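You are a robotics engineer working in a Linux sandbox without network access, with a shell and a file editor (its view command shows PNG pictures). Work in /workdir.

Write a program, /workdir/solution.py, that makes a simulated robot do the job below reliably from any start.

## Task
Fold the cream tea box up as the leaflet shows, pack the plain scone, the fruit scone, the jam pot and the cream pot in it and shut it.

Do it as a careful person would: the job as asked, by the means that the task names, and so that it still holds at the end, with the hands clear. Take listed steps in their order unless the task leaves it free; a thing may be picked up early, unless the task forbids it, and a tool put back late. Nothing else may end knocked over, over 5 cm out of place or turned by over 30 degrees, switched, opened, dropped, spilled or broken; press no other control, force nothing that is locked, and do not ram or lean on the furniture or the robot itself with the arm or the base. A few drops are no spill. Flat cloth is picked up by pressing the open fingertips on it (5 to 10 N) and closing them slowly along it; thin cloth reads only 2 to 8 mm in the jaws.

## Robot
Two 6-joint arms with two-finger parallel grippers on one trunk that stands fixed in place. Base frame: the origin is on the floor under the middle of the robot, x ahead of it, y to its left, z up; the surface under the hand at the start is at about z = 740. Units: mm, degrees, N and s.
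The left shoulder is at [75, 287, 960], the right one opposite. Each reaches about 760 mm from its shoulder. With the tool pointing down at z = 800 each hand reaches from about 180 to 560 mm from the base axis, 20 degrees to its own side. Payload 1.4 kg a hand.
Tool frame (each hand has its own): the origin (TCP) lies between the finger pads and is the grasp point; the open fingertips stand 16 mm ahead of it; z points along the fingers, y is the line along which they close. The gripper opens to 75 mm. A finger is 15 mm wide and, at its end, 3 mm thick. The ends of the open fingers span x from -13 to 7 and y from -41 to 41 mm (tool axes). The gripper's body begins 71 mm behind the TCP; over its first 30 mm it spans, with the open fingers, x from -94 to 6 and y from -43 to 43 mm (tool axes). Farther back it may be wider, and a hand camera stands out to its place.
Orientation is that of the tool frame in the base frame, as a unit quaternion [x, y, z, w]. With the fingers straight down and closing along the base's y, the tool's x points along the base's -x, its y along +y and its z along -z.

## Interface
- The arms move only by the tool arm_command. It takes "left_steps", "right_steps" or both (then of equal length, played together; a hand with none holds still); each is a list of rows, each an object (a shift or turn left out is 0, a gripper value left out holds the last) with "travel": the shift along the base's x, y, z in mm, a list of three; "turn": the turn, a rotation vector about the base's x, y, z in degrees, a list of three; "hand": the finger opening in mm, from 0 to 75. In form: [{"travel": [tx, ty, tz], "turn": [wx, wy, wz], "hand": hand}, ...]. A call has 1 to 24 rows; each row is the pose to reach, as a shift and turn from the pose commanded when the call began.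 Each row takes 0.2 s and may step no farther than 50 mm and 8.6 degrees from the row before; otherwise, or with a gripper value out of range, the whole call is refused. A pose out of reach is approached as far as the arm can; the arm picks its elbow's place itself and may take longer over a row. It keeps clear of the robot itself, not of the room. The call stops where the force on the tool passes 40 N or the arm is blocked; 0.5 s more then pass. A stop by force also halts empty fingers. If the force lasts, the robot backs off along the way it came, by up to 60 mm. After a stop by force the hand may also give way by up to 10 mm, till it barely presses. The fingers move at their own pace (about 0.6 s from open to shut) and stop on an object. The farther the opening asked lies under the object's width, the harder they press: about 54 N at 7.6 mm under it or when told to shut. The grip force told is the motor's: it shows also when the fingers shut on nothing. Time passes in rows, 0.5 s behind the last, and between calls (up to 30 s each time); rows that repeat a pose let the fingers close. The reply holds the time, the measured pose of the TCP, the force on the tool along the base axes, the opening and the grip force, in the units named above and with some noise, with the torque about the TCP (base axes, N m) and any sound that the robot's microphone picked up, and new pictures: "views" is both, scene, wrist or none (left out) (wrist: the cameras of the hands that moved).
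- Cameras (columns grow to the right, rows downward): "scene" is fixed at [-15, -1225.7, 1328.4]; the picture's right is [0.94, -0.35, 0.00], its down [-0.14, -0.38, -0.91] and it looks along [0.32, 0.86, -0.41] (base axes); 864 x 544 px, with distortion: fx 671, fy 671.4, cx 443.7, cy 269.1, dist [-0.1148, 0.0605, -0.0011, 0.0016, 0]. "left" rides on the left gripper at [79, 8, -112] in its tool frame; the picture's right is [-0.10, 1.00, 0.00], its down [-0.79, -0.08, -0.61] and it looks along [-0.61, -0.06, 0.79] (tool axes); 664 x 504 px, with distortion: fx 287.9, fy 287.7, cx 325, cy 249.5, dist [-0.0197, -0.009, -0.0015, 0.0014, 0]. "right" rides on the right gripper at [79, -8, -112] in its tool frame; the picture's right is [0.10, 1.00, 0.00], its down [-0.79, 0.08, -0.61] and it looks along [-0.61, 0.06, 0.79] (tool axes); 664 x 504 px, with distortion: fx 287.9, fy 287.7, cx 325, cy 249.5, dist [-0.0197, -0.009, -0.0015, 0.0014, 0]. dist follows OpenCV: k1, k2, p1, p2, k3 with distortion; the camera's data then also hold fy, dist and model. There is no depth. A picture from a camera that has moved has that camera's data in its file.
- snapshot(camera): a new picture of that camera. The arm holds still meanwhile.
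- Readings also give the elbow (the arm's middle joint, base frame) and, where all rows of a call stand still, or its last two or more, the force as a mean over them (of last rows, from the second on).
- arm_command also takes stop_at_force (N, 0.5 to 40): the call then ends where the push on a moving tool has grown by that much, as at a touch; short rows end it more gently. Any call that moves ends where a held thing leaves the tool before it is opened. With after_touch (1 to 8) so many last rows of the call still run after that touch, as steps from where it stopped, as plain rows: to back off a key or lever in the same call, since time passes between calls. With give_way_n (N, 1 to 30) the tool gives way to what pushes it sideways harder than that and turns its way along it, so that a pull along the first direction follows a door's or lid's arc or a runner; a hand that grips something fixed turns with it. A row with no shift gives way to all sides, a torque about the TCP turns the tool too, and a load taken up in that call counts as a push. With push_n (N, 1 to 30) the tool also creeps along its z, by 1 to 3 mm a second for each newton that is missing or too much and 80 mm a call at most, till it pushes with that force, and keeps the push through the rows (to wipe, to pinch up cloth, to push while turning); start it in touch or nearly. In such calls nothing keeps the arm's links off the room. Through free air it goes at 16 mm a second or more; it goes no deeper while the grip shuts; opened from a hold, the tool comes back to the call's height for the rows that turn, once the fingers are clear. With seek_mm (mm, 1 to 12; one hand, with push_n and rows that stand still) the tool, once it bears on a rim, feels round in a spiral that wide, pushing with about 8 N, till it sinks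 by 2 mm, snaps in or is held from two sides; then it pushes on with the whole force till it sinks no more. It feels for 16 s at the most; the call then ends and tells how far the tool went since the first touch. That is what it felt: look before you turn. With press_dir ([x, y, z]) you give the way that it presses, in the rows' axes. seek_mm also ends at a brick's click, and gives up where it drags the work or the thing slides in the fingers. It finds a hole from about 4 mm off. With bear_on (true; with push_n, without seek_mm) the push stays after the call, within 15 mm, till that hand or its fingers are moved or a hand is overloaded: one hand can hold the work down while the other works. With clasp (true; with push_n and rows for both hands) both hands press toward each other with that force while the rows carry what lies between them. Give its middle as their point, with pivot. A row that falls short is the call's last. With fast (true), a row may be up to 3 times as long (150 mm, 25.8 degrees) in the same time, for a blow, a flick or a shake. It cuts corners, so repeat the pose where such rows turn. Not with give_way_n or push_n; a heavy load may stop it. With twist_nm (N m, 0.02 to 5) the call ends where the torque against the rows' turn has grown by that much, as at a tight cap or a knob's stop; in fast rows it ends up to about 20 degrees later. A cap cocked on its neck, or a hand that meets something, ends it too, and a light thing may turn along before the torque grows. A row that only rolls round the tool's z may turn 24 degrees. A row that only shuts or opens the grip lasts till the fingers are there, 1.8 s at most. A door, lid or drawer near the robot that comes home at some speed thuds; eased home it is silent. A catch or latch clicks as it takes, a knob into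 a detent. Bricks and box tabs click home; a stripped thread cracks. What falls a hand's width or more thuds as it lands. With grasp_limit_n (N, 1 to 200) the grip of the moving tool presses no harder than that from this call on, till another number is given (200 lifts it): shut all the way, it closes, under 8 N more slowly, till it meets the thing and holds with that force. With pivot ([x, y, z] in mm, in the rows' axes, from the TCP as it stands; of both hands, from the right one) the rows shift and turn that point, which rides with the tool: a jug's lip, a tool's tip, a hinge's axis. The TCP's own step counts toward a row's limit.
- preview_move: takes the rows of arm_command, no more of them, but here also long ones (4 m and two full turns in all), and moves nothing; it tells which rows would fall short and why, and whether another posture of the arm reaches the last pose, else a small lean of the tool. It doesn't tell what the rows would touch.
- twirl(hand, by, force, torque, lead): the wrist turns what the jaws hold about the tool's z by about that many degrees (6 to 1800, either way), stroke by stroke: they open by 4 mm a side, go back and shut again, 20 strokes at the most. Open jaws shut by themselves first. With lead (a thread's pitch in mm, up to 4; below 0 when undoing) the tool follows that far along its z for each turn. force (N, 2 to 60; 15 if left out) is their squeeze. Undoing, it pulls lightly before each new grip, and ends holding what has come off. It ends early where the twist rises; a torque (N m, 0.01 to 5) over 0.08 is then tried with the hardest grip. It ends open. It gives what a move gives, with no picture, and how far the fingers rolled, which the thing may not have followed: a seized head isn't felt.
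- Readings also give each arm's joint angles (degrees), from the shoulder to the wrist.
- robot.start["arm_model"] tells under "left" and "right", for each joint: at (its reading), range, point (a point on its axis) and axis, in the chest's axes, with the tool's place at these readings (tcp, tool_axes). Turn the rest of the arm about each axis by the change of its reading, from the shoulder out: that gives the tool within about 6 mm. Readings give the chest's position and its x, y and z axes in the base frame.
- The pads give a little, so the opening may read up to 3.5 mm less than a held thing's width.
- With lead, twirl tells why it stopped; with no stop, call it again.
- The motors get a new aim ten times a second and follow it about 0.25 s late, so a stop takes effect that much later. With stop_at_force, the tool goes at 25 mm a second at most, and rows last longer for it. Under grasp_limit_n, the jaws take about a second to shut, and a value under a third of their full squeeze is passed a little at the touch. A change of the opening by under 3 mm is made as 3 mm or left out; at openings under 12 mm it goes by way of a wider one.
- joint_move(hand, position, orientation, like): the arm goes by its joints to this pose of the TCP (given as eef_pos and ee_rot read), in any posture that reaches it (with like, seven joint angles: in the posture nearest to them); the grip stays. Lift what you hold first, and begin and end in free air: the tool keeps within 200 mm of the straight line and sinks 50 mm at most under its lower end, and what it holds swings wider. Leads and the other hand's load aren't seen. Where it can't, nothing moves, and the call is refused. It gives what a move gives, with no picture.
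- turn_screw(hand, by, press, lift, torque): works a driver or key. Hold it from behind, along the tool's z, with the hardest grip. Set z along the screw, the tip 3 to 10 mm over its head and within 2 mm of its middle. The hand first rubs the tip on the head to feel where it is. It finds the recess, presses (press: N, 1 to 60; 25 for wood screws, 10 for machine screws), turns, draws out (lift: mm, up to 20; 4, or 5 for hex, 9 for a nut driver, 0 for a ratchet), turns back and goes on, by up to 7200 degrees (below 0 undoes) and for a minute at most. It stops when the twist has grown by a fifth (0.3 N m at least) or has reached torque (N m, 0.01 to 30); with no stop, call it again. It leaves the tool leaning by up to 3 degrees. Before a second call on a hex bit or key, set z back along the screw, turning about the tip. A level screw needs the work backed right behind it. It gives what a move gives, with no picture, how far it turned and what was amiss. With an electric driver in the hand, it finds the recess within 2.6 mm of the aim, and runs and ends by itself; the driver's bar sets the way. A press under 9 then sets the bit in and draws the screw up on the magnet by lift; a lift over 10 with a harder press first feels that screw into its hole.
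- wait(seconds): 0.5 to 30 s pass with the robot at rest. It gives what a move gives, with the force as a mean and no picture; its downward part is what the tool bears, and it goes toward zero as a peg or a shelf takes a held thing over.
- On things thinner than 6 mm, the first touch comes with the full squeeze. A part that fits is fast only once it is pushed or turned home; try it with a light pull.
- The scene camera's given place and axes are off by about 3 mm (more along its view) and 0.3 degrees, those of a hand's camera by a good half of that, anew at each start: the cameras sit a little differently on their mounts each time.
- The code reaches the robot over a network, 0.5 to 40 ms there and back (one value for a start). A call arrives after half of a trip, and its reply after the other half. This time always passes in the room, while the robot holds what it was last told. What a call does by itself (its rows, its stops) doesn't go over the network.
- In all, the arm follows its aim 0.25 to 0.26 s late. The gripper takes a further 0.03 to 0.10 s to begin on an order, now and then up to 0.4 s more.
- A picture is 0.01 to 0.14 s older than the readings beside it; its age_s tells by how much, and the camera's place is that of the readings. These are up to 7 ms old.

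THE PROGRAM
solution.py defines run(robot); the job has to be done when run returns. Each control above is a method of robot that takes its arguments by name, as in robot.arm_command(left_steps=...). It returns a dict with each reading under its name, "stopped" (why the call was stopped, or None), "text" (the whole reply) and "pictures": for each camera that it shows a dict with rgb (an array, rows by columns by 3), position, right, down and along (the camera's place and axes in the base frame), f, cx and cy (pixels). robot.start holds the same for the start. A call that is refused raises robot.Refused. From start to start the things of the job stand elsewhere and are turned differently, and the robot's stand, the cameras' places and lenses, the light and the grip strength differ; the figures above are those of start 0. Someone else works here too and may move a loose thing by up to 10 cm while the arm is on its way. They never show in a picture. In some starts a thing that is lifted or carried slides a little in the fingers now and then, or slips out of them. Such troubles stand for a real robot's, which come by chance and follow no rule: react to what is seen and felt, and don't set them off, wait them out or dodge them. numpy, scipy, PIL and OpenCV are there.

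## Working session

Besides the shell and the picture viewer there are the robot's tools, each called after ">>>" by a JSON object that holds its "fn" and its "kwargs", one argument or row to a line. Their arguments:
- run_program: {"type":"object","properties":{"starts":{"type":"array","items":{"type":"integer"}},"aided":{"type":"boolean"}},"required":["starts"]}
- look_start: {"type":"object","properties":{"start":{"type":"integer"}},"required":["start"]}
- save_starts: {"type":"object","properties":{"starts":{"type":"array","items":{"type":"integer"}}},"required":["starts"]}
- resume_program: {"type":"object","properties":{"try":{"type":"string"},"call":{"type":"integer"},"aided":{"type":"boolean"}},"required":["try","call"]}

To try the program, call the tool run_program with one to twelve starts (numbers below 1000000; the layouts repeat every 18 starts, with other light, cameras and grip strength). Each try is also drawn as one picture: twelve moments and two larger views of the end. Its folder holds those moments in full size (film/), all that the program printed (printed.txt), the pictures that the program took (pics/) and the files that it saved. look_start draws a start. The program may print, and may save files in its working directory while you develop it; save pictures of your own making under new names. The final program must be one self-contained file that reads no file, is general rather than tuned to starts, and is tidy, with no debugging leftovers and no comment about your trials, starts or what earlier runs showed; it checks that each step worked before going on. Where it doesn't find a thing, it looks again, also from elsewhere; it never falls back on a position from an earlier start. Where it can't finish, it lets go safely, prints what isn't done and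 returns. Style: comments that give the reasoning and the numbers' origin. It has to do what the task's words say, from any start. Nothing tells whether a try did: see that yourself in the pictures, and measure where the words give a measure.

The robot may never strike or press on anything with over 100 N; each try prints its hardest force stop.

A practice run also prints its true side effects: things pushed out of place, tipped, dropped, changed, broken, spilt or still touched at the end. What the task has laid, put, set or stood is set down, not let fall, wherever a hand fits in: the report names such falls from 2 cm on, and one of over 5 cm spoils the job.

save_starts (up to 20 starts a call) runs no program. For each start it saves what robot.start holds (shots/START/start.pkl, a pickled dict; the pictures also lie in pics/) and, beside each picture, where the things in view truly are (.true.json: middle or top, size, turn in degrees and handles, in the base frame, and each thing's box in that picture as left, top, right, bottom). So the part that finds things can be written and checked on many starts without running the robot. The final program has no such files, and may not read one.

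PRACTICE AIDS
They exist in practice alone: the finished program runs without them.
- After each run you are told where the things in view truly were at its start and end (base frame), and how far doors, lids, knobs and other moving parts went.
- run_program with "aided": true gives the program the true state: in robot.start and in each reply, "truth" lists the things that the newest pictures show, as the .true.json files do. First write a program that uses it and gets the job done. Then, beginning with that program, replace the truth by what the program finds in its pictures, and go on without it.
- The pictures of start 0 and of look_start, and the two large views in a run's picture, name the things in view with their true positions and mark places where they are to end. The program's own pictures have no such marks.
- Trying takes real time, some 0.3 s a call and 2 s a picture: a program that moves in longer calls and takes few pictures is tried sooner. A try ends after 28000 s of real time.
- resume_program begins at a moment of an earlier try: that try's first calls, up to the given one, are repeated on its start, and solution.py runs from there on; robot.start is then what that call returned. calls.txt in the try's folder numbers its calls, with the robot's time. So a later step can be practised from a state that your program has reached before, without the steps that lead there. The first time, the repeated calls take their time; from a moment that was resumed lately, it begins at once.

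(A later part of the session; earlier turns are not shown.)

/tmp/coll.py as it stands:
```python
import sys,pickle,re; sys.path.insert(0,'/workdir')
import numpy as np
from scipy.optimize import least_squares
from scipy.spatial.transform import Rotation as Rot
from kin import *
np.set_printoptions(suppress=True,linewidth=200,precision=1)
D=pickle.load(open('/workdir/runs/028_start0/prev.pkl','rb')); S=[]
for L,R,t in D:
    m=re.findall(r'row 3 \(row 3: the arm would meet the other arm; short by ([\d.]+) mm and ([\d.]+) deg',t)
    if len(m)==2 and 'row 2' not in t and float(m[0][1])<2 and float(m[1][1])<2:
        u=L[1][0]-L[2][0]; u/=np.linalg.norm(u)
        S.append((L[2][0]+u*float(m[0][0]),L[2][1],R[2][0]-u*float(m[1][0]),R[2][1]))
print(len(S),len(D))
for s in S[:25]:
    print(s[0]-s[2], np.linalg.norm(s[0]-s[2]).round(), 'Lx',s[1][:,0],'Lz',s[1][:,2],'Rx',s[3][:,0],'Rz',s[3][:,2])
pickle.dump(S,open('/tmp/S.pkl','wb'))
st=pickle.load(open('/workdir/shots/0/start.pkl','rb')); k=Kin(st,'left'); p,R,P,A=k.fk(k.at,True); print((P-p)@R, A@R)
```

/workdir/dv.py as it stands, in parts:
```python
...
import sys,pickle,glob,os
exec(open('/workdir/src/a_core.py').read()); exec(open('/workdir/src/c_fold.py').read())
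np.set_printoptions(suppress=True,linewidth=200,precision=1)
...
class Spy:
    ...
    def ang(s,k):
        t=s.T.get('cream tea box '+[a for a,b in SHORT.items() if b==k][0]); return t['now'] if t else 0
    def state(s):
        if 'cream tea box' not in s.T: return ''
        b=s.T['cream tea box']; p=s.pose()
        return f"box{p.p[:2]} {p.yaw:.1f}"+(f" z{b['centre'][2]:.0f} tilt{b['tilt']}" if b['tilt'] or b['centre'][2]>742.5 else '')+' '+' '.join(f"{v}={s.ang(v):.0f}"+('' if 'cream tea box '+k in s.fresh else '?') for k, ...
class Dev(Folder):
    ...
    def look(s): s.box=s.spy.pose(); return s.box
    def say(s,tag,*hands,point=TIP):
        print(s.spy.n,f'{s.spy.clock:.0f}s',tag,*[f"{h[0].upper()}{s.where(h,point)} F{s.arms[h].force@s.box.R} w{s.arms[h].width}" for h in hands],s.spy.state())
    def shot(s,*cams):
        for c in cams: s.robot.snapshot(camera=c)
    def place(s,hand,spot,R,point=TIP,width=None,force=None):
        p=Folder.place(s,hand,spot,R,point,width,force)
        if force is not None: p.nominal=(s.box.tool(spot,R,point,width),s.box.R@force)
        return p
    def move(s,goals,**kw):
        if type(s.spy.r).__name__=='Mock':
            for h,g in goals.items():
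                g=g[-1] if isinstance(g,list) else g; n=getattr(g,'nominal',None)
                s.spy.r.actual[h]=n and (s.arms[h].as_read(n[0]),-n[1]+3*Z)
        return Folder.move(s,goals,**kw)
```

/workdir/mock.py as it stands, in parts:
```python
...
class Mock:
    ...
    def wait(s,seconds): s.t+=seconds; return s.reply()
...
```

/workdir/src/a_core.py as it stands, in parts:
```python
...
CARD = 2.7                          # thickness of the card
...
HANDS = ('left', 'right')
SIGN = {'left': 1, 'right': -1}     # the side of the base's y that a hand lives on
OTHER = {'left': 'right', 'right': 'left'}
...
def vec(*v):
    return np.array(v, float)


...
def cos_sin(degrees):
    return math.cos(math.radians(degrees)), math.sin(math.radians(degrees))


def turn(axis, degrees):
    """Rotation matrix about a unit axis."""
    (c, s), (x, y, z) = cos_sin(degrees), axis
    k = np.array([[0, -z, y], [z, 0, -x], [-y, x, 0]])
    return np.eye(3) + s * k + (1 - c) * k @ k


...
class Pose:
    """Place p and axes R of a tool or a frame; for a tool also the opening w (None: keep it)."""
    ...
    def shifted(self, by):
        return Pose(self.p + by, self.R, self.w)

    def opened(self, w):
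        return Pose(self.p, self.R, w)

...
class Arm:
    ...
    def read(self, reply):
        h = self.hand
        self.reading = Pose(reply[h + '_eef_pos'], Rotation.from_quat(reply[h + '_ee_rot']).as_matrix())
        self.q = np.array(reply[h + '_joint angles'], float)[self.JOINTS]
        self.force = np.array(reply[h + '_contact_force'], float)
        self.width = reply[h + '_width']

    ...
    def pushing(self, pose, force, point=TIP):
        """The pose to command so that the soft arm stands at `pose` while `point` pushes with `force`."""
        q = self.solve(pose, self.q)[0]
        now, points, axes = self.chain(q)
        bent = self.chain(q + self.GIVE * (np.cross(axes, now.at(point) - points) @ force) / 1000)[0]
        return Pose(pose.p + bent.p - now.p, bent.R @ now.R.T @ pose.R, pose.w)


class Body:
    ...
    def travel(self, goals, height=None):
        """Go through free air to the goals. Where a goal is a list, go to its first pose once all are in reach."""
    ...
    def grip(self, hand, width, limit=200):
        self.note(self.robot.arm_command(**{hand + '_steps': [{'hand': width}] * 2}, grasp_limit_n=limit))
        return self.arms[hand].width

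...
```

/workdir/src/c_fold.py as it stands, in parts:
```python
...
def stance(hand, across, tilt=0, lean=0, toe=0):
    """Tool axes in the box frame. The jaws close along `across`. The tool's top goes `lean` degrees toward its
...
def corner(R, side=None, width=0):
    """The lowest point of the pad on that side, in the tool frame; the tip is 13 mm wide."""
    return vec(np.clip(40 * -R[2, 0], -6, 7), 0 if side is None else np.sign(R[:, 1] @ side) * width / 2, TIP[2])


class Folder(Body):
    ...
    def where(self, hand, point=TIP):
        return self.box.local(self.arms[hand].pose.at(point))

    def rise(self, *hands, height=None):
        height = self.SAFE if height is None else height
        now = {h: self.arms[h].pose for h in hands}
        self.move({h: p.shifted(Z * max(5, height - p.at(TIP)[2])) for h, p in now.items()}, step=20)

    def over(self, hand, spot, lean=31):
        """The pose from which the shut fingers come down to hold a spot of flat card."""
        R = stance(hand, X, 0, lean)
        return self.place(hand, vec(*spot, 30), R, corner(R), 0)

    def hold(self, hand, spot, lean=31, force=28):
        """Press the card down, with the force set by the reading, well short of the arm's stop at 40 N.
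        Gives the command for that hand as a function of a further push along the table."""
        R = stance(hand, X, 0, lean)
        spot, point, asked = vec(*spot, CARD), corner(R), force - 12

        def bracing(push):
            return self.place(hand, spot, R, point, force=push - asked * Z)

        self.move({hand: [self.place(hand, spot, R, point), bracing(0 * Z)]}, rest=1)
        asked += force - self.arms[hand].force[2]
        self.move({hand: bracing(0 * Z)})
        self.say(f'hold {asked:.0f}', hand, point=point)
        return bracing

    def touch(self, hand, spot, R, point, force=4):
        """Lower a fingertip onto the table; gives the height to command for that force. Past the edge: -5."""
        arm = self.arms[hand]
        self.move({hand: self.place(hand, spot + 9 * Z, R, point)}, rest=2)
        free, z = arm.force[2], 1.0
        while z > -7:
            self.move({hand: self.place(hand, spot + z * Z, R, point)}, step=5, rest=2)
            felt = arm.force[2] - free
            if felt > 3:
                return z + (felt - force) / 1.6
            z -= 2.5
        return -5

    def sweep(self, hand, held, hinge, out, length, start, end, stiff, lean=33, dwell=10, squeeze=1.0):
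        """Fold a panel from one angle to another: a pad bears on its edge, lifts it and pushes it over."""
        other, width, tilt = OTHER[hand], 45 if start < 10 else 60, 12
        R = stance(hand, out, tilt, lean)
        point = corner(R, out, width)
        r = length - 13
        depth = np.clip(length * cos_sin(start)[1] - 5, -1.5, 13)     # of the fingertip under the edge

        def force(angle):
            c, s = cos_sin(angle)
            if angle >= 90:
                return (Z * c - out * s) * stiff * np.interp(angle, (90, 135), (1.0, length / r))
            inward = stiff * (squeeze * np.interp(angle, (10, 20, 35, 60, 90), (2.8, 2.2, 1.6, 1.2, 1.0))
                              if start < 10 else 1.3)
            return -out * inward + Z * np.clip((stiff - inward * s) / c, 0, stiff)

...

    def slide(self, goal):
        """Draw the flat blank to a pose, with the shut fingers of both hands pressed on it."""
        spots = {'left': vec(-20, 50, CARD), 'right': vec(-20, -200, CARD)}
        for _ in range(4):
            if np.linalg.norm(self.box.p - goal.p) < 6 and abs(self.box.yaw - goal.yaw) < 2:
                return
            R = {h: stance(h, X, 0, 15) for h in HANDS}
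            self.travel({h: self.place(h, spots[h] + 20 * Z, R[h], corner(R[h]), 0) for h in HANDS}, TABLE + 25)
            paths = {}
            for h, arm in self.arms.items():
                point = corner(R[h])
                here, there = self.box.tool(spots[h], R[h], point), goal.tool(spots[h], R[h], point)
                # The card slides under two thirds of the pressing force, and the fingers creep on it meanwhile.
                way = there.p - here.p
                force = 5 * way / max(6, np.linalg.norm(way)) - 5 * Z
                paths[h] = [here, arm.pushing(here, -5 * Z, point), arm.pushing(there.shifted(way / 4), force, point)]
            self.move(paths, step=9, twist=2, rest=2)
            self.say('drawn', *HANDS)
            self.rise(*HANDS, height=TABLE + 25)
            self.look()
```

>>> {"fn": "resume_program", "kwargs": {
  "try": "036_start0",
  "call": 4,
  "aided": true
}}

```text
start 0: the program ran to its end; ended at 310 s after 168 calls; force stops 0; side effects: none; picture: runs/043_start0/film.png
truly, at the start (base frame, mm): cream tea box middle [443.0, 8.0, 741.0], turned 176.0 degrees; plain scone middle [447.0, 347.0, 760.0], turned 157.0 degrees; cream tea box inside top [442.0, 6.0, 743.0], turned 176.0 degrees; fruit scone middle [530.0, 312.0, 760.0], turned -163.0 degrees; jam pot middle [465.0, -460.0, 760.0], turned 110.0 degrees; cream pot middle [380.0, -490.0, 759.0], turned 110.0 degrees; cream tea box right back ear middle [330.0, -95.0, 741.0], turned to 0.0 degrees (shut 90.0, open 0.0); cream tea box right lid wing middle [333.0, -205.0, 741.0], turned to 0.0 degrees (shut 90.0, open 0.0); cream tea box right front ear middle [344.0, 127.0, 741.0], turned to -0.0 degrees (shut 90.0, open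 0.0); cream tea box right side middle [337.0, 15.0, 741.0], turned to 0.0 degrees (shut 90.0, open 0.0); cream tea box lid middle [429.0, -208.0, 741.0], turned to 0.0 degrees (shut 90.0, open 0.0); cream tea box back wall middle [436.0, -103.0, 741.0], turned to -0.0 degrees (shut 90.0, open 0.0); cream tea box front wall middle [450.0, 118.0, 741.0], turned to -0.0 degrees (shut 90.0, open 0.0); cream tea box wall top middle [451.0, 143.0, 741.0], turned to 0.0 degrees (shut 90.0, open 0.0); cream tea box lid flap middle [423.0, -309.0, 741.0], turned to 0.0 degrees (shut 90.0, open 0.0); cream tea box inner wall middle [453.0, 168.0, 741.0], turned to 0.0 degrees (shut 90.0, open 0.0)
truly, at the end (base frame, mm): cream tea box middle [361.0, 42.0, 741.0], turned -163.0 degrees; plain scone middle [447.0, 347.0, 760.0], turned 157.0 degrees; cream tea box inside top [361.0, 40.0, 743.0], turned -163.0 degrees; fruit scone middle [530.0, 312.0, 760.0], turned -163.0 degrees; jam pot middle [465.0, -460.0, 760.0], turned 110.0 degrees; cream pot middle [380.0, -490.0, 759.0], turned 110.0 degrees; cream tea box left front ear middle [428.0, 181.0, 742.0], turned to 0.1 degrees (shut 90.0, open 0.0); cream tea box left side middle [462.0, 74.0, 742.0], turned to 0.0 degrees (shut 90.0, open 0.0); cream tea box right side middle [260.0, 11.0, 742.0], turned to 0.4 degrees (shut 90.0, open 0.0); cream tea box back wall middle [394.0, -64.0, 741.0], turned to 0.0 degrees (shut 90.0, open 0.0); cream tea box front wall middle [328.0, 148.0, 742.0], turned to 0.5 degrees (shut 90.0, open 0.0); cream tea box right back ear middle [293.0, -94.0, 742.0], turned to 1.0 degrees (shut 90.0, open 0.0); cream tea box wall top middle [321.0, 172.0, 742.0], turned to -0.0 degrees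 (shut 90.0, open 0.0); cream tea box inner wall middle [313.0, 195.0, 742.0], turned to -0.0 degrees (shut 90.0, open 0.0); cream tea box right front ear middle [227.0, 118.0, 742.0], turned to 0.1 degrees (shut 90.0, open 0.0); cream tea box left back ear middle [494.0, -32.0, 742.0], turned to 0.4 degrees (shut 90.0, open 0.0)
truly, parts that move: cream tea box right back ear turns from 90 (shut) to 0 (open) degrees: 0 at the start, 0 to 1.1 on the way, 1 at the end; cream tea box right lid wing turns from 90 (shut) to 0 (open) degrees: 0 at the start, 0 to 0.4 on the way, 0.3 at the end; cream tea box right front ear turns from 90 (shut) to 0 (open) degrees: -0 at the start, -0 to 0.2 on the way, 0.1 at the end; cream tea box right side turns from 90 (shut) to 0 (open) degrees: 0 at the start, -0.2 to 0.4 on the way, 0.4 at the end; cream tea box lid turns from 90 (shut) to 0 (open) degrees: 0 at the start, 0 to 0 on the way, -0 at the end; cream tea box back wall turns from 90 (shut) to 0 (open) degrees: -0 at the start, -0 to 0.2 on the way, 0 at the end; cream tea box front wall turns from 90 (shut) to 0 (open) degrees: -0 at the start, -0 to 0.6 on the way, 0.5 at the end; cream tea box wall top turns from 90 (shut) to 0 (open) degrees: 0 at the start, 0 to 0 on the way, -0 at the end
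 30  20   8 N9 z-1.5 F[-10.5   0.1   4.3] x-121 z-0.2: [-75.2 -41.5  33.1] F[-0.2  0.2 -3.2] ang 0.0 rest 0.0 0.0 [398.  26.] -1.1
 30  30   8 N11 z-2.1 F[-13.   -1.    2.8] x-121 z-0.2: [-65.2 -39.1  32.9] F[-1.1  0.5 -1.3] ang 0.0 rest 0.0 0.0 [398.  26.] -1.1
 30  10   8 N11 z-2.1 F[-10.1  -1.9   8.6] x-120 z0.0: [-64.8 -41.1  38. ] F[ 0.1  0.6 -0.6] ang 0.0 rest 0.0 0.0 [398.  25.] -1.1
 30  20  12 N13 z0.1 F[-1.  -0.4  1.3] x-64 z20.3: [-52.3 -36.5  47.8] F[ 0.4  1.2 -1.1] ang 0.0 rest 0.0 0.0 [398.  25.] -1.1
 30  20   6 N7 z-1.4 F[-5.2  0.5  3.3] x-122 z0.3: [-84.1 -43.4  29.1] F[-0.7  0.7 -1.3] ang 0.1 rest 0.1 0.0 [398.  25.] -1.1
 15  20   8 N9 z-3.8 F[-10.8  -0.8   6. ] x-121 z-0.4: [-80.2 -42.3  28.4] F[ 0.3  0.3 -0.6] ang 0.0 rest 0.0 0.0 [398.  25.] -1.1
  5   0   8 N9 z-2.9 F[-7.4  2.3  3.2] x-121 z-0.0: [-85.  -47.   26.6] F[-0.6  0.6 -1.9] ang 0.0 rest 0.0 0.0 [398.  25.] -0.6
 30  20   8 N9 z-6.2 F[ 9.5  0.3 12.1] x121 z-7.5: [108.8  63.2   6.6] F[-0.2  0.9  1. ] ang -0.0 rest 0.0 0.0 [393.  30.] 1.1
 30  30   8 N11 z-6.7 F[12.4  0.8 14.3] x119 z-8.4: [110.5  65.4   5.5] F[13.4  1.8 -2.3] ang 11.0 rest 0.0 0.0 [388.  34.] 4.6
 30  10   8 N11 z-5.8 F[12.9  2.4 13.6] x116 z-7.2: [110.9  67.1   5.8] F[13.7  1.7 -3.7] ang 10.7 rest 0.0 0.0 [382.  37.] 7.5
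 30  20  12 N13 z-5.7 F[13.8  2.2 14.1] x115 z-6.9: [105.   70.4   4.6] F[14.3  1.9 -2.5] ang 7.8 rest 0.0 0.0 [373.  40.] 12.1
 30  20   6 N7 z-5.1 F[ 8.4  1.7 10.3] x125 z-6.4: [83.7 68.1  5.4] F[ 2.4 -0.7 -1.2] ang 0.0 rest 0.0 0.0 [371.  41.] 12.7
 15  20   8 N9 z-4.5 F[11.1 -0.  11.7] x121 z-5.3: [71.3 74.4 14.2] F[ 2.9 -0.  -1.2] ang 0.0 rest 0.0 0.0 [367.  43.] 15.0
  5   0   8 N9 z-5.1 F[ 9.2 -1.  11.2] x123 z-4.6: [116.1  63.4   9.8] F[10.9 -0.  -3.8] ang 13.6 rest 0.0 0.0 [364.  45.] 16.8
```

```bash
cd /workdir
cat > solution.py <<'E'
def run(robot):
    exec(open('/workdir/dv.py').read(),globals())
    d=Dev(robot); d.say=lambda *a,**k:None
    for h,sx,k in (('right',-1,'RS'),):
        a=d.arms[h]; out=X*sx; w=45; s=SIGN[h]; ot=OTHER[h]; d.look()
        R=stance(h,out,8,30,20); o=corner(R,out,w)
        d.travel({ot:d.over(ot,(-40*sx,-s*10)),h:d.place(h,vec(134*sx,50*s,30),R,o,w)})
        br=d.hold(ot,(-40*sx,-s*10))
        for lean,toe,tilt,N in [(10,10,8,7),(10,10,8,9),(10,10,8,11),(30,25,8,9),(30,25,8,11),(20,20,6,10),(10,0,6,10),(10,20,12,10)]:
            d.look(); R=stance(h,out,tilt,lean,toe); o=corner(R,out,w)
            P=vec(133*sx,50*s,0)
            d.move({h:d.place(h,P+14*Z,R,o)},twist=8)
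            z=d.touch(h,P,R,o,8); P=vec(127*sx,50*s,z)
            d.move({h:[d.place(h,P,R,o,force=-out*N*k) for k in (0,.33,.67,1)]},rest=1)
            t=f'{lean:3} {toe:3} {tilt:3} N{N} z{z:.1f} F{a.force@d.box.R} x{d.where(h,o)[0]:.0f} z{d.where(h,o)[2]:.1f}:'
            for dz in (4,8,12,16,20):
                d.move({h:d.place(h,P+Z*dz,R,o,force=-out*N)},step=1)
                p=d.where(h,o); t+=f" {p[0]:.0f},{p[2]:.1f}/{d.spy.ang(k):.1f}"
                if p[0]>-105: t+=' slip'; break
            t+=f" F{a.force@d.box.R}"
            d.move({h:[d.place(h,vec(140*sx,50*s,20),R,o)]}); d.look()
            t+=f" rest {d.spy.ang(k):.1f}"
            if d.spy.ang(k)>.7:
                R2=stance(h,out,8,lean); o2=corner(R2,out,w)
                d.move({h:[d.place(h,vec(118*sx,50*s,20),R2,o2),d.place(h,vec(118*sx,50*s,2),R2,o2,force=-6*Z)]},rest=12,twist=8)
                d.move({h:[d.place(h,vec(118*sx,50*s,20),R2,o2)]})
            print(t,f"{d.spy.ang(k):.1f}",d.box.p[:2],round(d.box.yaw,1))
E
python3 mock.py 397 26 -1 2>&1| tail -1
```

```text
worst [ 8. 40.  3.] time 147.69999999999985
```

>>> {"fn": "resume_program", "kwargs": {
  "try": "036_start0",
  "call": 4,
  "aided": true
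}}

```text
start 0: the program ran to its end; ended at 137 s after 91 calls; force stops 0; side effects: tea carton is still touched; picture: runs/044_start0/film.png
truly, at the start (base frame, mm): cream tea box middle [443.0, 8.0, 741.0], turned 176.0 degrees; plain scone middle [447.0, 347.0, 760.0], turned 157.0 degrees; cream tea box inside top [442.0, 6.0, 743.0], turned 176.0 degrees; fruit scone middle [530.0, 312.0, 760.0], turned -163.0 degrees; jam pot middle [465.0, -460.0, 760.0], turned 110.0 degrees; cream pot middle [380.0, -490.0, 759.0], turned 110.0 degrees; cream tea box right back ear middle [330.0, -95.0, 741.0], turned to 0.0 degrees (shut 90.0, open 0.0); cream tea box right lid wing middle [333.0, -205.0, 741.0], turned to 0.0 degrees (shut 90.0, open 0.0); cream tea box right front ear middle [344.0, 127.0, 741.0], turned to -0.0 degrees (shut 90.0, open 0.0); cream tea box right side middle [337.0, 15.0, 741.0], turned to 0.0 degrees (shut 90.0, open 0.0); cream tea box lid middle [429.0, -208.0, 741.0], turned to 0.0 degrees (shut 90.0, open 0.0); cream tea box back wall middle [436.0, -103.0, 741.0], turned to -0.0 degrees (shut 90.0, open 0.0); cream tea box front wall middle [450.0, 118.0, 741.0], turned to -0.0 degrees (shut 90.0, open 0.0); cream tea box wall top middle [451.0, 143.0, 741.0], turned to 0.0 degrees (shut 90.0, open 0.0); cream tea box lid flap middle [423.0, -309.0, 741.0], turned to 0.0 degrees (shut 90.0, open 0.0); cream tea box inner wall middle [453.0, 168.0, 741.0], turned to 0.0 degrees (shut 90.0, open 0.0)
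truly, at the end (base frame, mm): cream tea box middle [407.0, 24.0, 741.0], turned -178.0 degrees; plain scone middle [447.0, 347.0, 760.0], turned 157.0 degrees; cream tea box inside top [407.0, 22.0, 743.0], turned -178.0 degrees; fruit scone middle [530.0, 312.0, 760.0], turned -163.0 degrees; jam pot middle [465.0, -460.0, 760.0], turned 110.0 degrees; cream pot middle [380.0, -490.0, 759.0], turned 110.0 degrees; cream tea box right side middle [302.0, 20.0, 742.0], turned to 0.2 degrees (shut 90.0, open 0.0); cream tea box left side middle [513.0, 27.0, 742.0], turned to 0.4 degrees (shut 90.0, open 0.0); cream tea box right back ear middle [306.0, -90.0, 742.0], turned to 0.1 degrees (shut 90.0, open 0.0); cream tea box front wall middle [403.0, 134.0, 742.0], turned to 0.0 degrees (shut 90.0, open 0.0); cream tea box left front ear middle [508.0, 140.0, 742.0], turned to 0.0 degrees (shut 90.0, open 0.0); cream tea box wall top middle [402.0, 159.0, 742.0], turned to -0.0 degrees (shut 90.0, open 0.0); cream tea box back wall middle [411.0, -87.0, 741.0], turned to 0.1 degrees (shut 90.0, open 0.0); cream tea box left back ear middle [517.0, -83.0, 742.0], turned to 0.4 degrees (shut 90.0, open 0.0); cream tea box inner wall middle [401.0, 184.0, 742.0], turned to -0.0 degrees (shut 90.0, open 0.0); cream tea box right front ear middle [298.0, 132.0, 742.0], turned to 0.0 degrees (shut 90.0, open 0.0)
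truly, parts that move: cream tea box right back ear turns from 90 (shut) to 0 (open) degrees: 0 at the start, 0 to 0.1 on the way, 0.1 at the end; cream tea box right lid wing turns from 90 (shut) to 0 (open) degrees: 0 at the start, 0 to 0.4 on the way, 0.4 at the end; cream tea box right front ear turns from 90 (shut) to 0 (open) degrees: -0 at the start, -0 to -0 on the way, 0 at the end; cream tea box right side turns from 90 (shut) to 0 (open) degrees: 0 at the start, 0 to 10.4 on the way, 0.2 at the end; cream tea box lid turns from 90 (shut) to 0 (open) degrees: 0 at the start, 0 to 0 on the way, -0 at the end; cream tea box back wall turns from 90 (shut) to 0 (open) degrees: -0 at the start, -0 to 0.1 on the way, 0.1 at the end; cream tea box front wall turns from 90 (shut) to 0 (open) degrees: -0 at the start, -0 to -0 on the way, 0 at the end; cream tea box wall top turns from 90 (shut) to 0 (open) degrees: 0 at the start, 0 to 0 on the way, -0 at the end
 10  10   8 N7 z-4.8 F[-9.  -2.8  5.6] x-122 z-0.6: -122,0.3/0.0 -122,3.8/4.5 -122,6.6/8.0 -97,17.8/0.2 slip F[ 1.3  0.4 -0.4] rest 0.2 0.2 [398.  26.] -1.1
 10  10   8 N9 z-5.8 F[-10.5  -2.7   7.1] x-122 z-0.4: -121,0.5/0.4 -121,3.0/3.1 -121,6.7/8.2 -87,19.2/0.1 slip F[-0.2 -0.1 -0.7] rest 0.1 0.1 [398.  26.] -1.1
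 10  10   8 N11 z-6.1 F[-14.1  -2.5   6. ] x-120 z-0.4: -119,0.6/0.0 -119,3.0/3.0 -118,6.3/7.4 -80,20.9/0.0 slip F[ 0.7  1.9 -1.9] rest 0.0 0.0 [400.  25.] -0.6
 30  25   8 N9 z-4.2 F[-14.9  -4.1   5.5] x-121 z-0.3: -120,1.6/1.5 -120,4.7/5.3 -86,17.1/0.0 slip F[-0.7  0.4 -2.1] rest 0.0 0.0 [401.  25.] 0.0
 30  25   8 N11 z-4.1 F[-13.8  -4.7   3.2] x-119 z0.2: -119,2.4/2.4 -118,4.8/5.5 -116,9.3/10.4 -67,27.5/0.0 slip F[-0.4 -0.6 -1.3] rest 0.0 0.0 [405.  24.] 1.1
 20  20   6 N10 z-5.4 F[-9.5 -0.8  4.9] x-121 z-0.1: -121,0.4/0.3 -120,5.2/7.0 -120,7.7/9.5 -76,22.9/0.0 slip F[ 2.   1.  -0.9] rest 0.0 0.0 [406.  24.] 1.7
 10   0   6 N10 z-5.5 F[-11.2   0.3   4.3] x-121 z-0.4: -121,0.6/0.5 -121,3.9/4.7 -120,8.2/10.0 -80,20.4/0.0 slip F[-0.2  0.7 -0.5] rest 0.0 0.0 [407.  24.] 1.7
 10  20  12 N10 z-5.4 F[-10.8   0.    8.6] x-122 z0.2: -122,1.2/0.0 -122,4.0/3.8 -111,10.6/0.2 -81,24.9/0.2 slip F[ 1.5  1.2 -0.7] rest 0.2 0.2 [407.  24.] 2.3
```

```bash
cd /workdir; cat > solution.py <<'E'
def run(robot):
    exec(open('/workdir/dv.py').read(),globals())
    d=Dev(robot); d.say=lambda *a,**k:None
    h,sx,k=('right',-1,'RS')
    a=d.arms[h]; out=X*sx; w=26; s=SIGN[h]; ot=OTHER[h]; d.look()
    R=stance(h,out,8,30,20); o=corner(R,out,w)
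    d.travel({ot:d.over(ot,(-45*sx,-s*20)),h:d.place(h,vec(134*sx,50*s,30),R,o,w)})
    br=d.hold(ot,(-45*sx,-s*20))
    def lift(lean,toe,tilt,N,L,angles,rot,k,y):
        d.look(); R=stance(h,out,tilt,lean,toe); o=corner(R,out,w)
        P=vec(133*sx,y,0)
        d.move({h:d.place(h,P+14*Z,R,o)},twist=8)
        z=d.touch(h,P,R,o,7); P=vec(127*sx,y,z)
        d.move({h:[d.place(h,P,R,o,force=-out*N*k) for k in (0,.33,.67,1)]},rest=1)
        t=f'{lean:3} {toe:3} {tilt:3} N{N} rot{rot} z{z:.1f} F{a.force@d.box.R} x{d.where(h,o)[0]:.0f} z{d.where(h,o)[2]:.1f}:'
        for th in angles:
            c,s_=cos_sin(th); Q=vec(127*sx,y,0)+out*L*(c-1)+Z*(L*s_+(z+5 if th else z+4))
            R=stance(h,out,tilt-rot*th,lean,toe)
            d.move({h:d.place(h,Q,R,o,force=-out*N*c+Z*(min(th*.45*43/L,200/L)*c-N*s_))},step=1.5 if L*s_<15 else 6)
            p=d.where(h,o); t+=f" {p[0]-Q[0]:.0f},{p[2]:.1f}/{d.spy.ang(k):.1f}"
            if p[0]-Q[0]>22: t+=' slip'; break
        return t+f" F{a.force@d.box.R}",R,o
    for lean,toe,tilt,N,rot in [(15,10,11,9,1),(15,10,11,11,1),(15,10,11,11,1.5),(15,0,11,11,1.5),(15,20,11,10,1)]:
        t,R,o=lift(lean,toe,tilt,N,43,(0,4,8,11,14,18,24),rot,k,50*s)
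        d.move({h:[d.place(h,vec(140*sx,50*s,25),R,o)]}); d.look()
        t+=f" rest {d.spy.ang(k):.1f}"
        if d.spy.ang(k)>.7:
            R2=stance(h,out,8,lean); o2=corner(R2,out,w)
            d.move({h:[d.place(h,vec(118*sx,50*s,20),R2,o2),d.place(h,vec(118*sx,50*s,2),R2,o2,force=-6*Z)]},rest=18,twist=8)
            d.move({h:[d.place(h,vec(118*sx,50*s,20),R2,o2)]})
        print(t,f"{d.spy.ang(k):.1f}",d.box.p[:2],round(d.box.yaw,1))
    d.move({ot:d.over(ot,(-45*sx,-s*20))}); d.look()
    d.travel({ot:d.over(ot,(103,30))}); d.hold(ot,(103,30),force=22)
    t,R,o=lift(15,10,11,6,211,(0,1,2,4,8,12,16,22,28,34,40),.6,'LS',10); print(t,d.spy.state())
    d.wait(4); print(d.spy.state()); d.shot('scene')
    c,s_=cos_sin(15); d.move({h:d.place(h,vec(84-211*c-5,10,211*s_),R,o)}); print(d.spy.state())
    d.move({h:d.place(h,vec(84-211*c-15,10,211*s_),R,o),ot:d.over(ot,(103,30))}); print(d.spy.state())
E
python3 mock.py 397 26 -1 2>&1| tail -4
```

```text
   ! 105 arm_command ['MOCK row 3 apart/trunk/margin [ -0. 147.  30.] at left[478.  79. 733.] right[330.  47. 864.]']
box[397.  26.] -1.0 
box[397.  26.] -1.0 
worst [-9. 39.  3.] time 136.1999999999999
```

>>> {"fn": "resume_program", "kwargs": {
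  "try": "036_start0",
  "call": 4,
  "aided": true
}}

```text
start 0: the program crashed; ended at 106 s after 72 calls; force stops 0; side effects: tea carton right side is still touched; tea carton left side is still touched; picture: runs/045_start0/film.png
truly, at the start (base frame, mm): cream tea box middle [443.0, 8.0, 741.0], turned 176.0 degrees; plain scone middle [447.0, 347.0, 760.0], turned 157.0 degrees; cream tea box inside top [442.0, 6.0, 743.0], turned 176.0 degrees; fruit scone middle [530.0, 312.0, 760.0], turned -163.0 degrees; jam pot middle [465.0, -460.0, 760.0], turned 110.0 degrees; cream pot middle [380.0, -490.0, 759.0], turned 110.0 degrees; cream tea box right back ear middle [330.0, -95.0, 741.0], turned to 0.0 degrees (shut 90.0, open 0.0); cream tea box right lid wing middle [333.0, -205.0, 741.0], turned to 0.0 degrees (shut 90.0, open 0.0); cream tea box right front ear middle [344.0, 127.0, 741.0], turned to -0.0 degrees (shut 90.0, open 0.0); cream tea box right side middle [337.0, 15.0, 741.0], turned to 0.0 degrees (shut 90.0, open 0.0); cream tea box lid middle [429.0, -208.0, 741.0], turned to 0.0 degrees (shut 90.0, open 0.0); cream tea box back wall middle [436.0, -103.0, 741.0], turned to -0.0 degrees (shut 90.0, open 0.0); cream tea box front wall middle [450.0, 118.0, 741.0], turned to -0.0 degrees (shut 90.0, open 0.0); cream tea box wall top middle [451.0, 143.0, 741.0], turned to 0.0 degrees (shut 90.0, open 0.0); cream tea box lid flap middle [423.0, -309.0, 741.0], turned to 0.0 degrees (shut 90.0, open 0.0); cream tea box inner wall middle [453.0, 168.0, 741.0], turned to 0.0 degrees (shut 90.0, open 0.0)
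truly, at the end (base frame, mm): cream tea box middle [422.0, 25.0, 786.0], turned -173.0 degrees; plain scone middle [447.0, 347.0, 760.0], turned 157.0 degrees; cream tea box inside top [423.0, 24.0, 787.0], turned -173.0 degrees; fruit scone middle [530.0, 312.0, 760.0], turned -163.0 degrees; jam pot middle [465.0, -460.0, 760.0], turned 110.0 degrees; cream pot middle [380.0, -490.0, 759.0], turned 110.0 degrees; cream tea box right side middle [333.0, 15.0, 843.0], turned to 4.1 degrees (shut 90.0, open 0.0); cream tea box left side middle [514.0, 36.0, 741.0], turned to 31.6 degrees (shut 90.0, open 0.0); cream tea box left front ear middle [501.0, 148.0, 742.0], turned to 0.5 degrees (shut 90.0, open 0.0); cream tea box right front ear middle [320.0, 127.0, 843.0], turned to 0.0 degrees (shut 90.0, open 0.0); cream tea box front wall middle [409.0, 135.0, 787.0], turned to 2.9 degrees (shut 90.0, open 0.0); cream tea box right back ear middle [346.0, -94.0, 843.0], turned to 0.1 degrees (shut 90.0, open 0.0); cream tea box wall top middle [407.0, 160.0, 788.0], turned to -0.0 degrees (shut 90.0, open 0.0); cream tea box inner wall middle [405.0, 184.0, 789.0], turned to -0.0 degrees (shut 90.0, open 0.0); cream tea box back wall middle [436.0, -84.0, 789.0], turned to 9.2 degrees (shut 90.0, open 0.0); cream tea box right lid wing middle [380.0, -197.0, 859.0], turned to 0.4 degrees (shut 90.0, open 0.0)
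truly, parts that move: cream tea box right back ear turns from 90 (shut) to 0 (open) degrees: 0 at the start, 0 to 0.1 on the way, 0.1 at the end; cream tea box right lid wing turns from 90 (shut) to 0 (open) degrees: 0 at the start, 0 to 0.4 on the way, 0.4 at the end; cream tea box right front ear turns from 90 (shut) to 0 (open) degrees: -0 at the start, -0 to -0 on the way, 0 at the end; cream tea box right side turns from 90 (shut) to 0 (open) degrees: 0 at the start, -0.1 to 11.1 on the way, 4.1 at the end; cream tea box lid turns from 90 (shut) to 0 (open) degrees: 0 at the start, 0 to 0 on the way, -0 at the end; cream tea box back wall turns from 90 (shut) to 0 (open) degrees: -0 at the start, -0 to 9.2 on the way, 9.2 at the end; cream tea box front wall turns from 90 (shut) to 0 (open) degrees: -0 at the start, -0 to 2.9 on the way, 2.9 at the end; cream tea box wall top turns from 90 (shut) to 0 (open) degrees: 0 at the start, 0 to 0 on the way, -0 at the end
 15  10  11 N9 rot1 z-4.5 F[-11.6  -2.8   3.1] x-120 z-0.1: 8,1.4/0.8 8,6.3/7.7 44,18.7/0.1 slip F[-1.5 -1.   0.2] rest 0.1 0.1 [399.  25.] -0.6
 15  10  11 N11 rot1 z-1.9 F[-9.4 -1.  -1.3] x-118 z1.6: 9,3.8/3.3 51,21.2/0.2 slip F[-2.2 -1.8  1.8] rest 0.2 0.2 [403.  24.] 1.1
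 15  10  11 N11 rot1.5 z-2.8 F[-11.4  -3.7   0.5] x-119 z1.0: 9,3.5/2.4 55,21.9/0.1 slip F[-2.1 -1.4 -0.1] rest 0.1 0.1 [407.  23.] 2.9
 15   0  11 N11 rot1.5 z-2.8 F[-12.4  -3.2  -0.3] x-119 z0.9: 9,4.1/3.8 13,8.7/11.1 59,21.9/0.0 slip F[-2.3 -2.9  0.7] rest 0.0 0.0 [412.  21.] 4.6
 15  20  11 N10 rot1 z-3.3 F[-14.6  -2.7   2.5] x-120 z0.4: 7,3.2/2.6 51,21.0/0.0 slip F[-2.5 -3.1  1.3] rest 0.0 0.0 [415.  21.] 6.3
   ! 72 arm_command ['right hand out of reach, approached as far as the arm can: row 4 (row 4: the arm would meet the other arm; short by 5.0 mm and 1.0 degrees)']
Traceback (most recent call last):
  File "solution.py", line 34, in run
    t,R,o=lift(15,10,11,6,211,(0,1,2,4,8,12,16,22,28,34,40),.6,'LS',10); print(t,d.spy.state())
          ~~~~^^^^^^^^^^^^^^^^^^^^^^^^^^^^^^^^^^^^^^^^^^^^^^^^^^^^^^^^^
  File "solution.py", line 19, in lift
    d.move({h:d.place(h,Q,R,o,force=-out*N*c+Z*(min(th*.45*43/L,200/L)*c-N*s_))},step=1.5 if L*s_<15 else 6)
    ~~~~~~^^^^^^^^^^^^^^^^^^^^^^^^^^^^^^^^^^^^^^^^^^^^^^^^^^^^^^^^^^^^^^^^^^^^^^^^^^^^^^^^^^^^^^^^^^^^^^^^^^
  File "<string>", line 56, in move
  File "<string>", line 223, in move
<run_path>.Trouble: the right hand could not get there
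```

```bash
cd /workdir
python3 - <<'E'
s=open('src/c_fold.py').read()
a=s.index("    def hold(self"); b=s.index("    def slide(self")
s=s[:a]+'''    def hold(self, hand, spot, lean=31, force=28):
        """Press the card down, with the force set by the reading, well short of the arm's stop at 40 N."""
        R = stance(hand, X, 0, lean)
        spot, point, asked = vec(*spot, CARD), corner(R), force - 12
        on = self.place(hand, spot, R, point)
        self.move({hand: [on, self.place(hand, spot, R, point, force=-asked * Z)]}, rest=1)
        asked += force - self.arms[hand].force[2]
        self.move({hand: self.place(hand, spot, R, point, force=-asked * Z)})
        self.say(f'hold {asked:.0f}', hand, point=point)
        self.lift_off = {hand: [on, on.shifted(12 * Z)]}

    def let_go(self, **options):
        self.move(self.lift_off, **options)
        self.rise(*HANDS)

    def touch(self, hand, spot, R, point, force=7):
        """Lower a fingertip onto the table; gives the height to command for that force. Past the edge: -5."""
        arm = self.arms[hand]
        self.move({hand: self.place(hand, spot + 9 * Z, R, point)}, rest=2)
        free, z = arm.force[2], 0.0
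        while z > -9:
            self.move({hand: self.place(hand, spot + z * Z, R, point)}, step=5, rest=2)
            felt = arm.force[2] - free
            if felt > 4:
                return z + (felt - force) / 1.6
            z -= 2.5
        return -5

    def peel(self, hand, held, hinge, out, length, end, lean, dwell, grip=6.5):
        """Lift an edge that lies on the table, by the friction of a pad that bears on it."""
        other, width = OTHER[hand], 45
        R = stance(hand, out, 9, lean, 10 + lean / 2)
        point = corner(R, out, width)
        edge = vec(*(hinge + out * length)[:2], 0)

        def at(angle, push=grip):
            c, s = cos_sin(angle)
            along, normal = out * c + Z * s, Z * c - out * s
            return self.place(hand, edge + (along - out) * length + Z * (z + 5), R, point,
                              force=normal * 200 / length * min(1, push) - along * push * c)

        self.travel({other: self.over(other, held), hand: self.place(hand, edge + out * 6 + 30 * Z, R, point, width)})
        self.hold(other, held)
        z = self.touch(hand, edge + out * 6, R, point)
        self.say(f'touch {z:.1f}', hand, point=point)
        self.move({hand: [self.place(hand, edge + Z * z, R, point, force=-out * grip * k) for k in (0, 0.5, 1)]}, rest=1)
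        self.say('push', hand, point=point)
        # The tip sticks to the table short of the edge until it is nearly unloaded, so the start is slow.
        self.move({hand: self.place(hand, edge + Z * (z + 12), R, point, force=-out * grip)}, step=1.2)
        self.say('lifted', hand, point=point)
        angles = np.linspace(math.degrees(14 / length), end, 7)
        self.move({hand: [at(a) for a in angles]}, step=9)
        self.say('peeled', hand, other, point=point)
        self.wait(dwell)
        self.say('held', hand, point=point)
        free = at(0.45 * end, 0).shifted(self.box.R @ out * 15)
        self.move({hand: [at(0.75 * end), at(0.5 * end, grip / 2), free]})
        self.say('off', hand, point=point)
        self.let_go(step=3)

    def sweep(self, hand, held, hinge, out, length, start, end, lean=33, dwell=10):
        """Fold a panel whose edge stands off the table: a pad bears on the edge and pushes it up and over."""
        other, width, stiff = OTHER[hand], 60, 195 / length
        R = stance(hand, out, 10, lean)
        point = corner(R, out, width)
        r = length - 12
        depth = np.clip(length * cos_sin(start)[1] - 2, 5, 12)     # of the fingertip under the edge

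        def at(angle, share=1.0):
            c, s = cos_sin(angle)
            along, normal = out * c + Z * s, Z * c - out * s
            if angle < 90:
                spot = hinge + out * (length * c + CARD / 2 * s) + Z * min(length * s - depth, r)
                force = stiff * (Z * np.clip((1 - 1.3 * s) / c, 0, 1) - out * np.interp(angle, (50, 90), (1.3, 1)))
            else:
                spot = hinge + r * along - normal * CARD / 2
                force = stiff * normal * np.interp(angle, (90, 120), (1, length / r))
            return self.place(hand, spot, R, point, force=force * share)

        beside = at(start, 0).shifted(self.box.R @ out * 9)
        self.travel({other: self.over(other, held), hand: beside.shifted(30 * Z).opened(width)})
        self.hold(other, held)
        self.move({hand: beside}, step=8, rest=1)
        push = -out * 1.3 * stiff
        self.move({hand: [at(start, 0), self.arms[hand].pushing(at(start, 0), self.box.R @ push, point)]}, step=8)
        self.say('push', hand, other, point=point)
        self.move({hand: [at(a) for a in np.linspace(start + 8, end, 9)]}, step=6)
        self.say('swept', hand, other, point=point)
        self.wait(dwell)
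        self.say('held', hand, point=point)
        self.move({hand: [at(end * 0.85, 0.6), at(end * 0.7, 0.3), at(end * 0.55, 0).shifted(self.box.R @ out * 12)]})
        self.say('off', hand, point=point)
        self.let_go()

    def wall(self, hand, side, y, angle, lean=25):
        """The pose with the open jaws astride a side wall that stands at this angle."""
        c, s = cos_sin(angle)
        R = stance(hand, X * side, 90 - angle, lean)
        return self.place(hand, vec(side * (84 + 17 * c), y, 17 * s), R, corner(R), 30)

    def tip(self, hand, grasp, held, hinge, out, end=42, dwell=4):
        """Start a crease: the other hand holds the panel flat while this one tips the rest of the box up."""
        other = OTHER[hand]
        pivot, axis = self.box.at(hinge), self.box.R @ np.cross(Z, out)

        def at(angle):
            R = turn(axis, angle)
            return Pose(pivot + R @ (grasp.p - pivot), R @ grasp.R)

        self.travel({other: self.over(other, held), hand: grasp.shifted(-grasp.R[:, 2] * 45)})
        self.move({hand: grasp}, rest=1)
        self.say(f'grasp {self.grip(hand, 0, 30)}', hand)
        self.hold(other, held, force=24)
        self.move({hand: [at(a) for a in np.linspace(0, end, 7)[1:]]}, step=10)
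        self.say('tipped', hand, other)
        self.wait(dwell)
        self.move({hand: [at(0.75 * end), at(0.45 * end)]})
        self.move({hand: [at(0.35 * end), at(0.2 * end), at(0)], other: self.lift_off[other] +
                   [self.lift_off[other][-1].shifted(15 * Z)]})
        self.say('down', hand)
        self.grip(hand, 30)
        self.move({hand: grasp.shifted(-grasp.R[:, 2] * 40)}, step=20)
        self.rise(*HANDS)

'''+s[b:]
open('src/c_fold.py','w').write(s)
E
cat > solution.py <<'E'
def run(robot):
    exec(open('/workdir/dv.py').read(),globals())
    d=Dev(robot); A=lambda k,m=0:max(m,d.spy.ang(k))
    d.peel('right',(104,55),vec(84,-20,CARD/2),-X,211,42,25,4); d.look(); d.say('A')
    d.sweep('left',(0,-55),vec(84,60,CARD/2),X,43,A('LS',12),138); d.look(); d.say('far')
    d.tip('left',d.wall('left',1,45,A('LS',70)),(-104,-50),vec(-84,0,CARD/2),-X); d.look(); d.say('B')
    d.sweep('right',(0,55),vec(-84,-60,CARD/2),-X,43,A('RS',12),138); d.look(); d.say('near')
E
python3 mock.py 397 26 -1 2>&1| grep -v '^[0-9]'|tail
```

```text
Traceback (most recent call last):
  File "/workdir/mock.py", line 48, in <module>
    m=Mock([float(x) for x in sys.argv[1:4]] or (443,8,-3.4)); runpy.run_path('solution.py')['run'](m); print('worst',np.round(m.worst),'time',m.t)
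                                                               ~~~~~~~~~~~~~~~~~~~~~~~~~~~~~~~~~~~~^^^
  File "solution.py", line 6, in run
    d.tip('left',d.wall('left',1,45,A('LS',70)),(-104,-50),vec(-84,0,CARD/2),-X); d.look(); d.say('B')
    ~~~~~^^^^^^^^^^^^^^^^^^^^^^^^^^^^^^^^^^^^^^^^^^^^^^^^^^^^^^^^^^^^^^^^^^^^^^^
  File "<string>", line 149, in tip
  File "<string>", line 256, in travel
<run_path>.Trouble: no way for the arms
```

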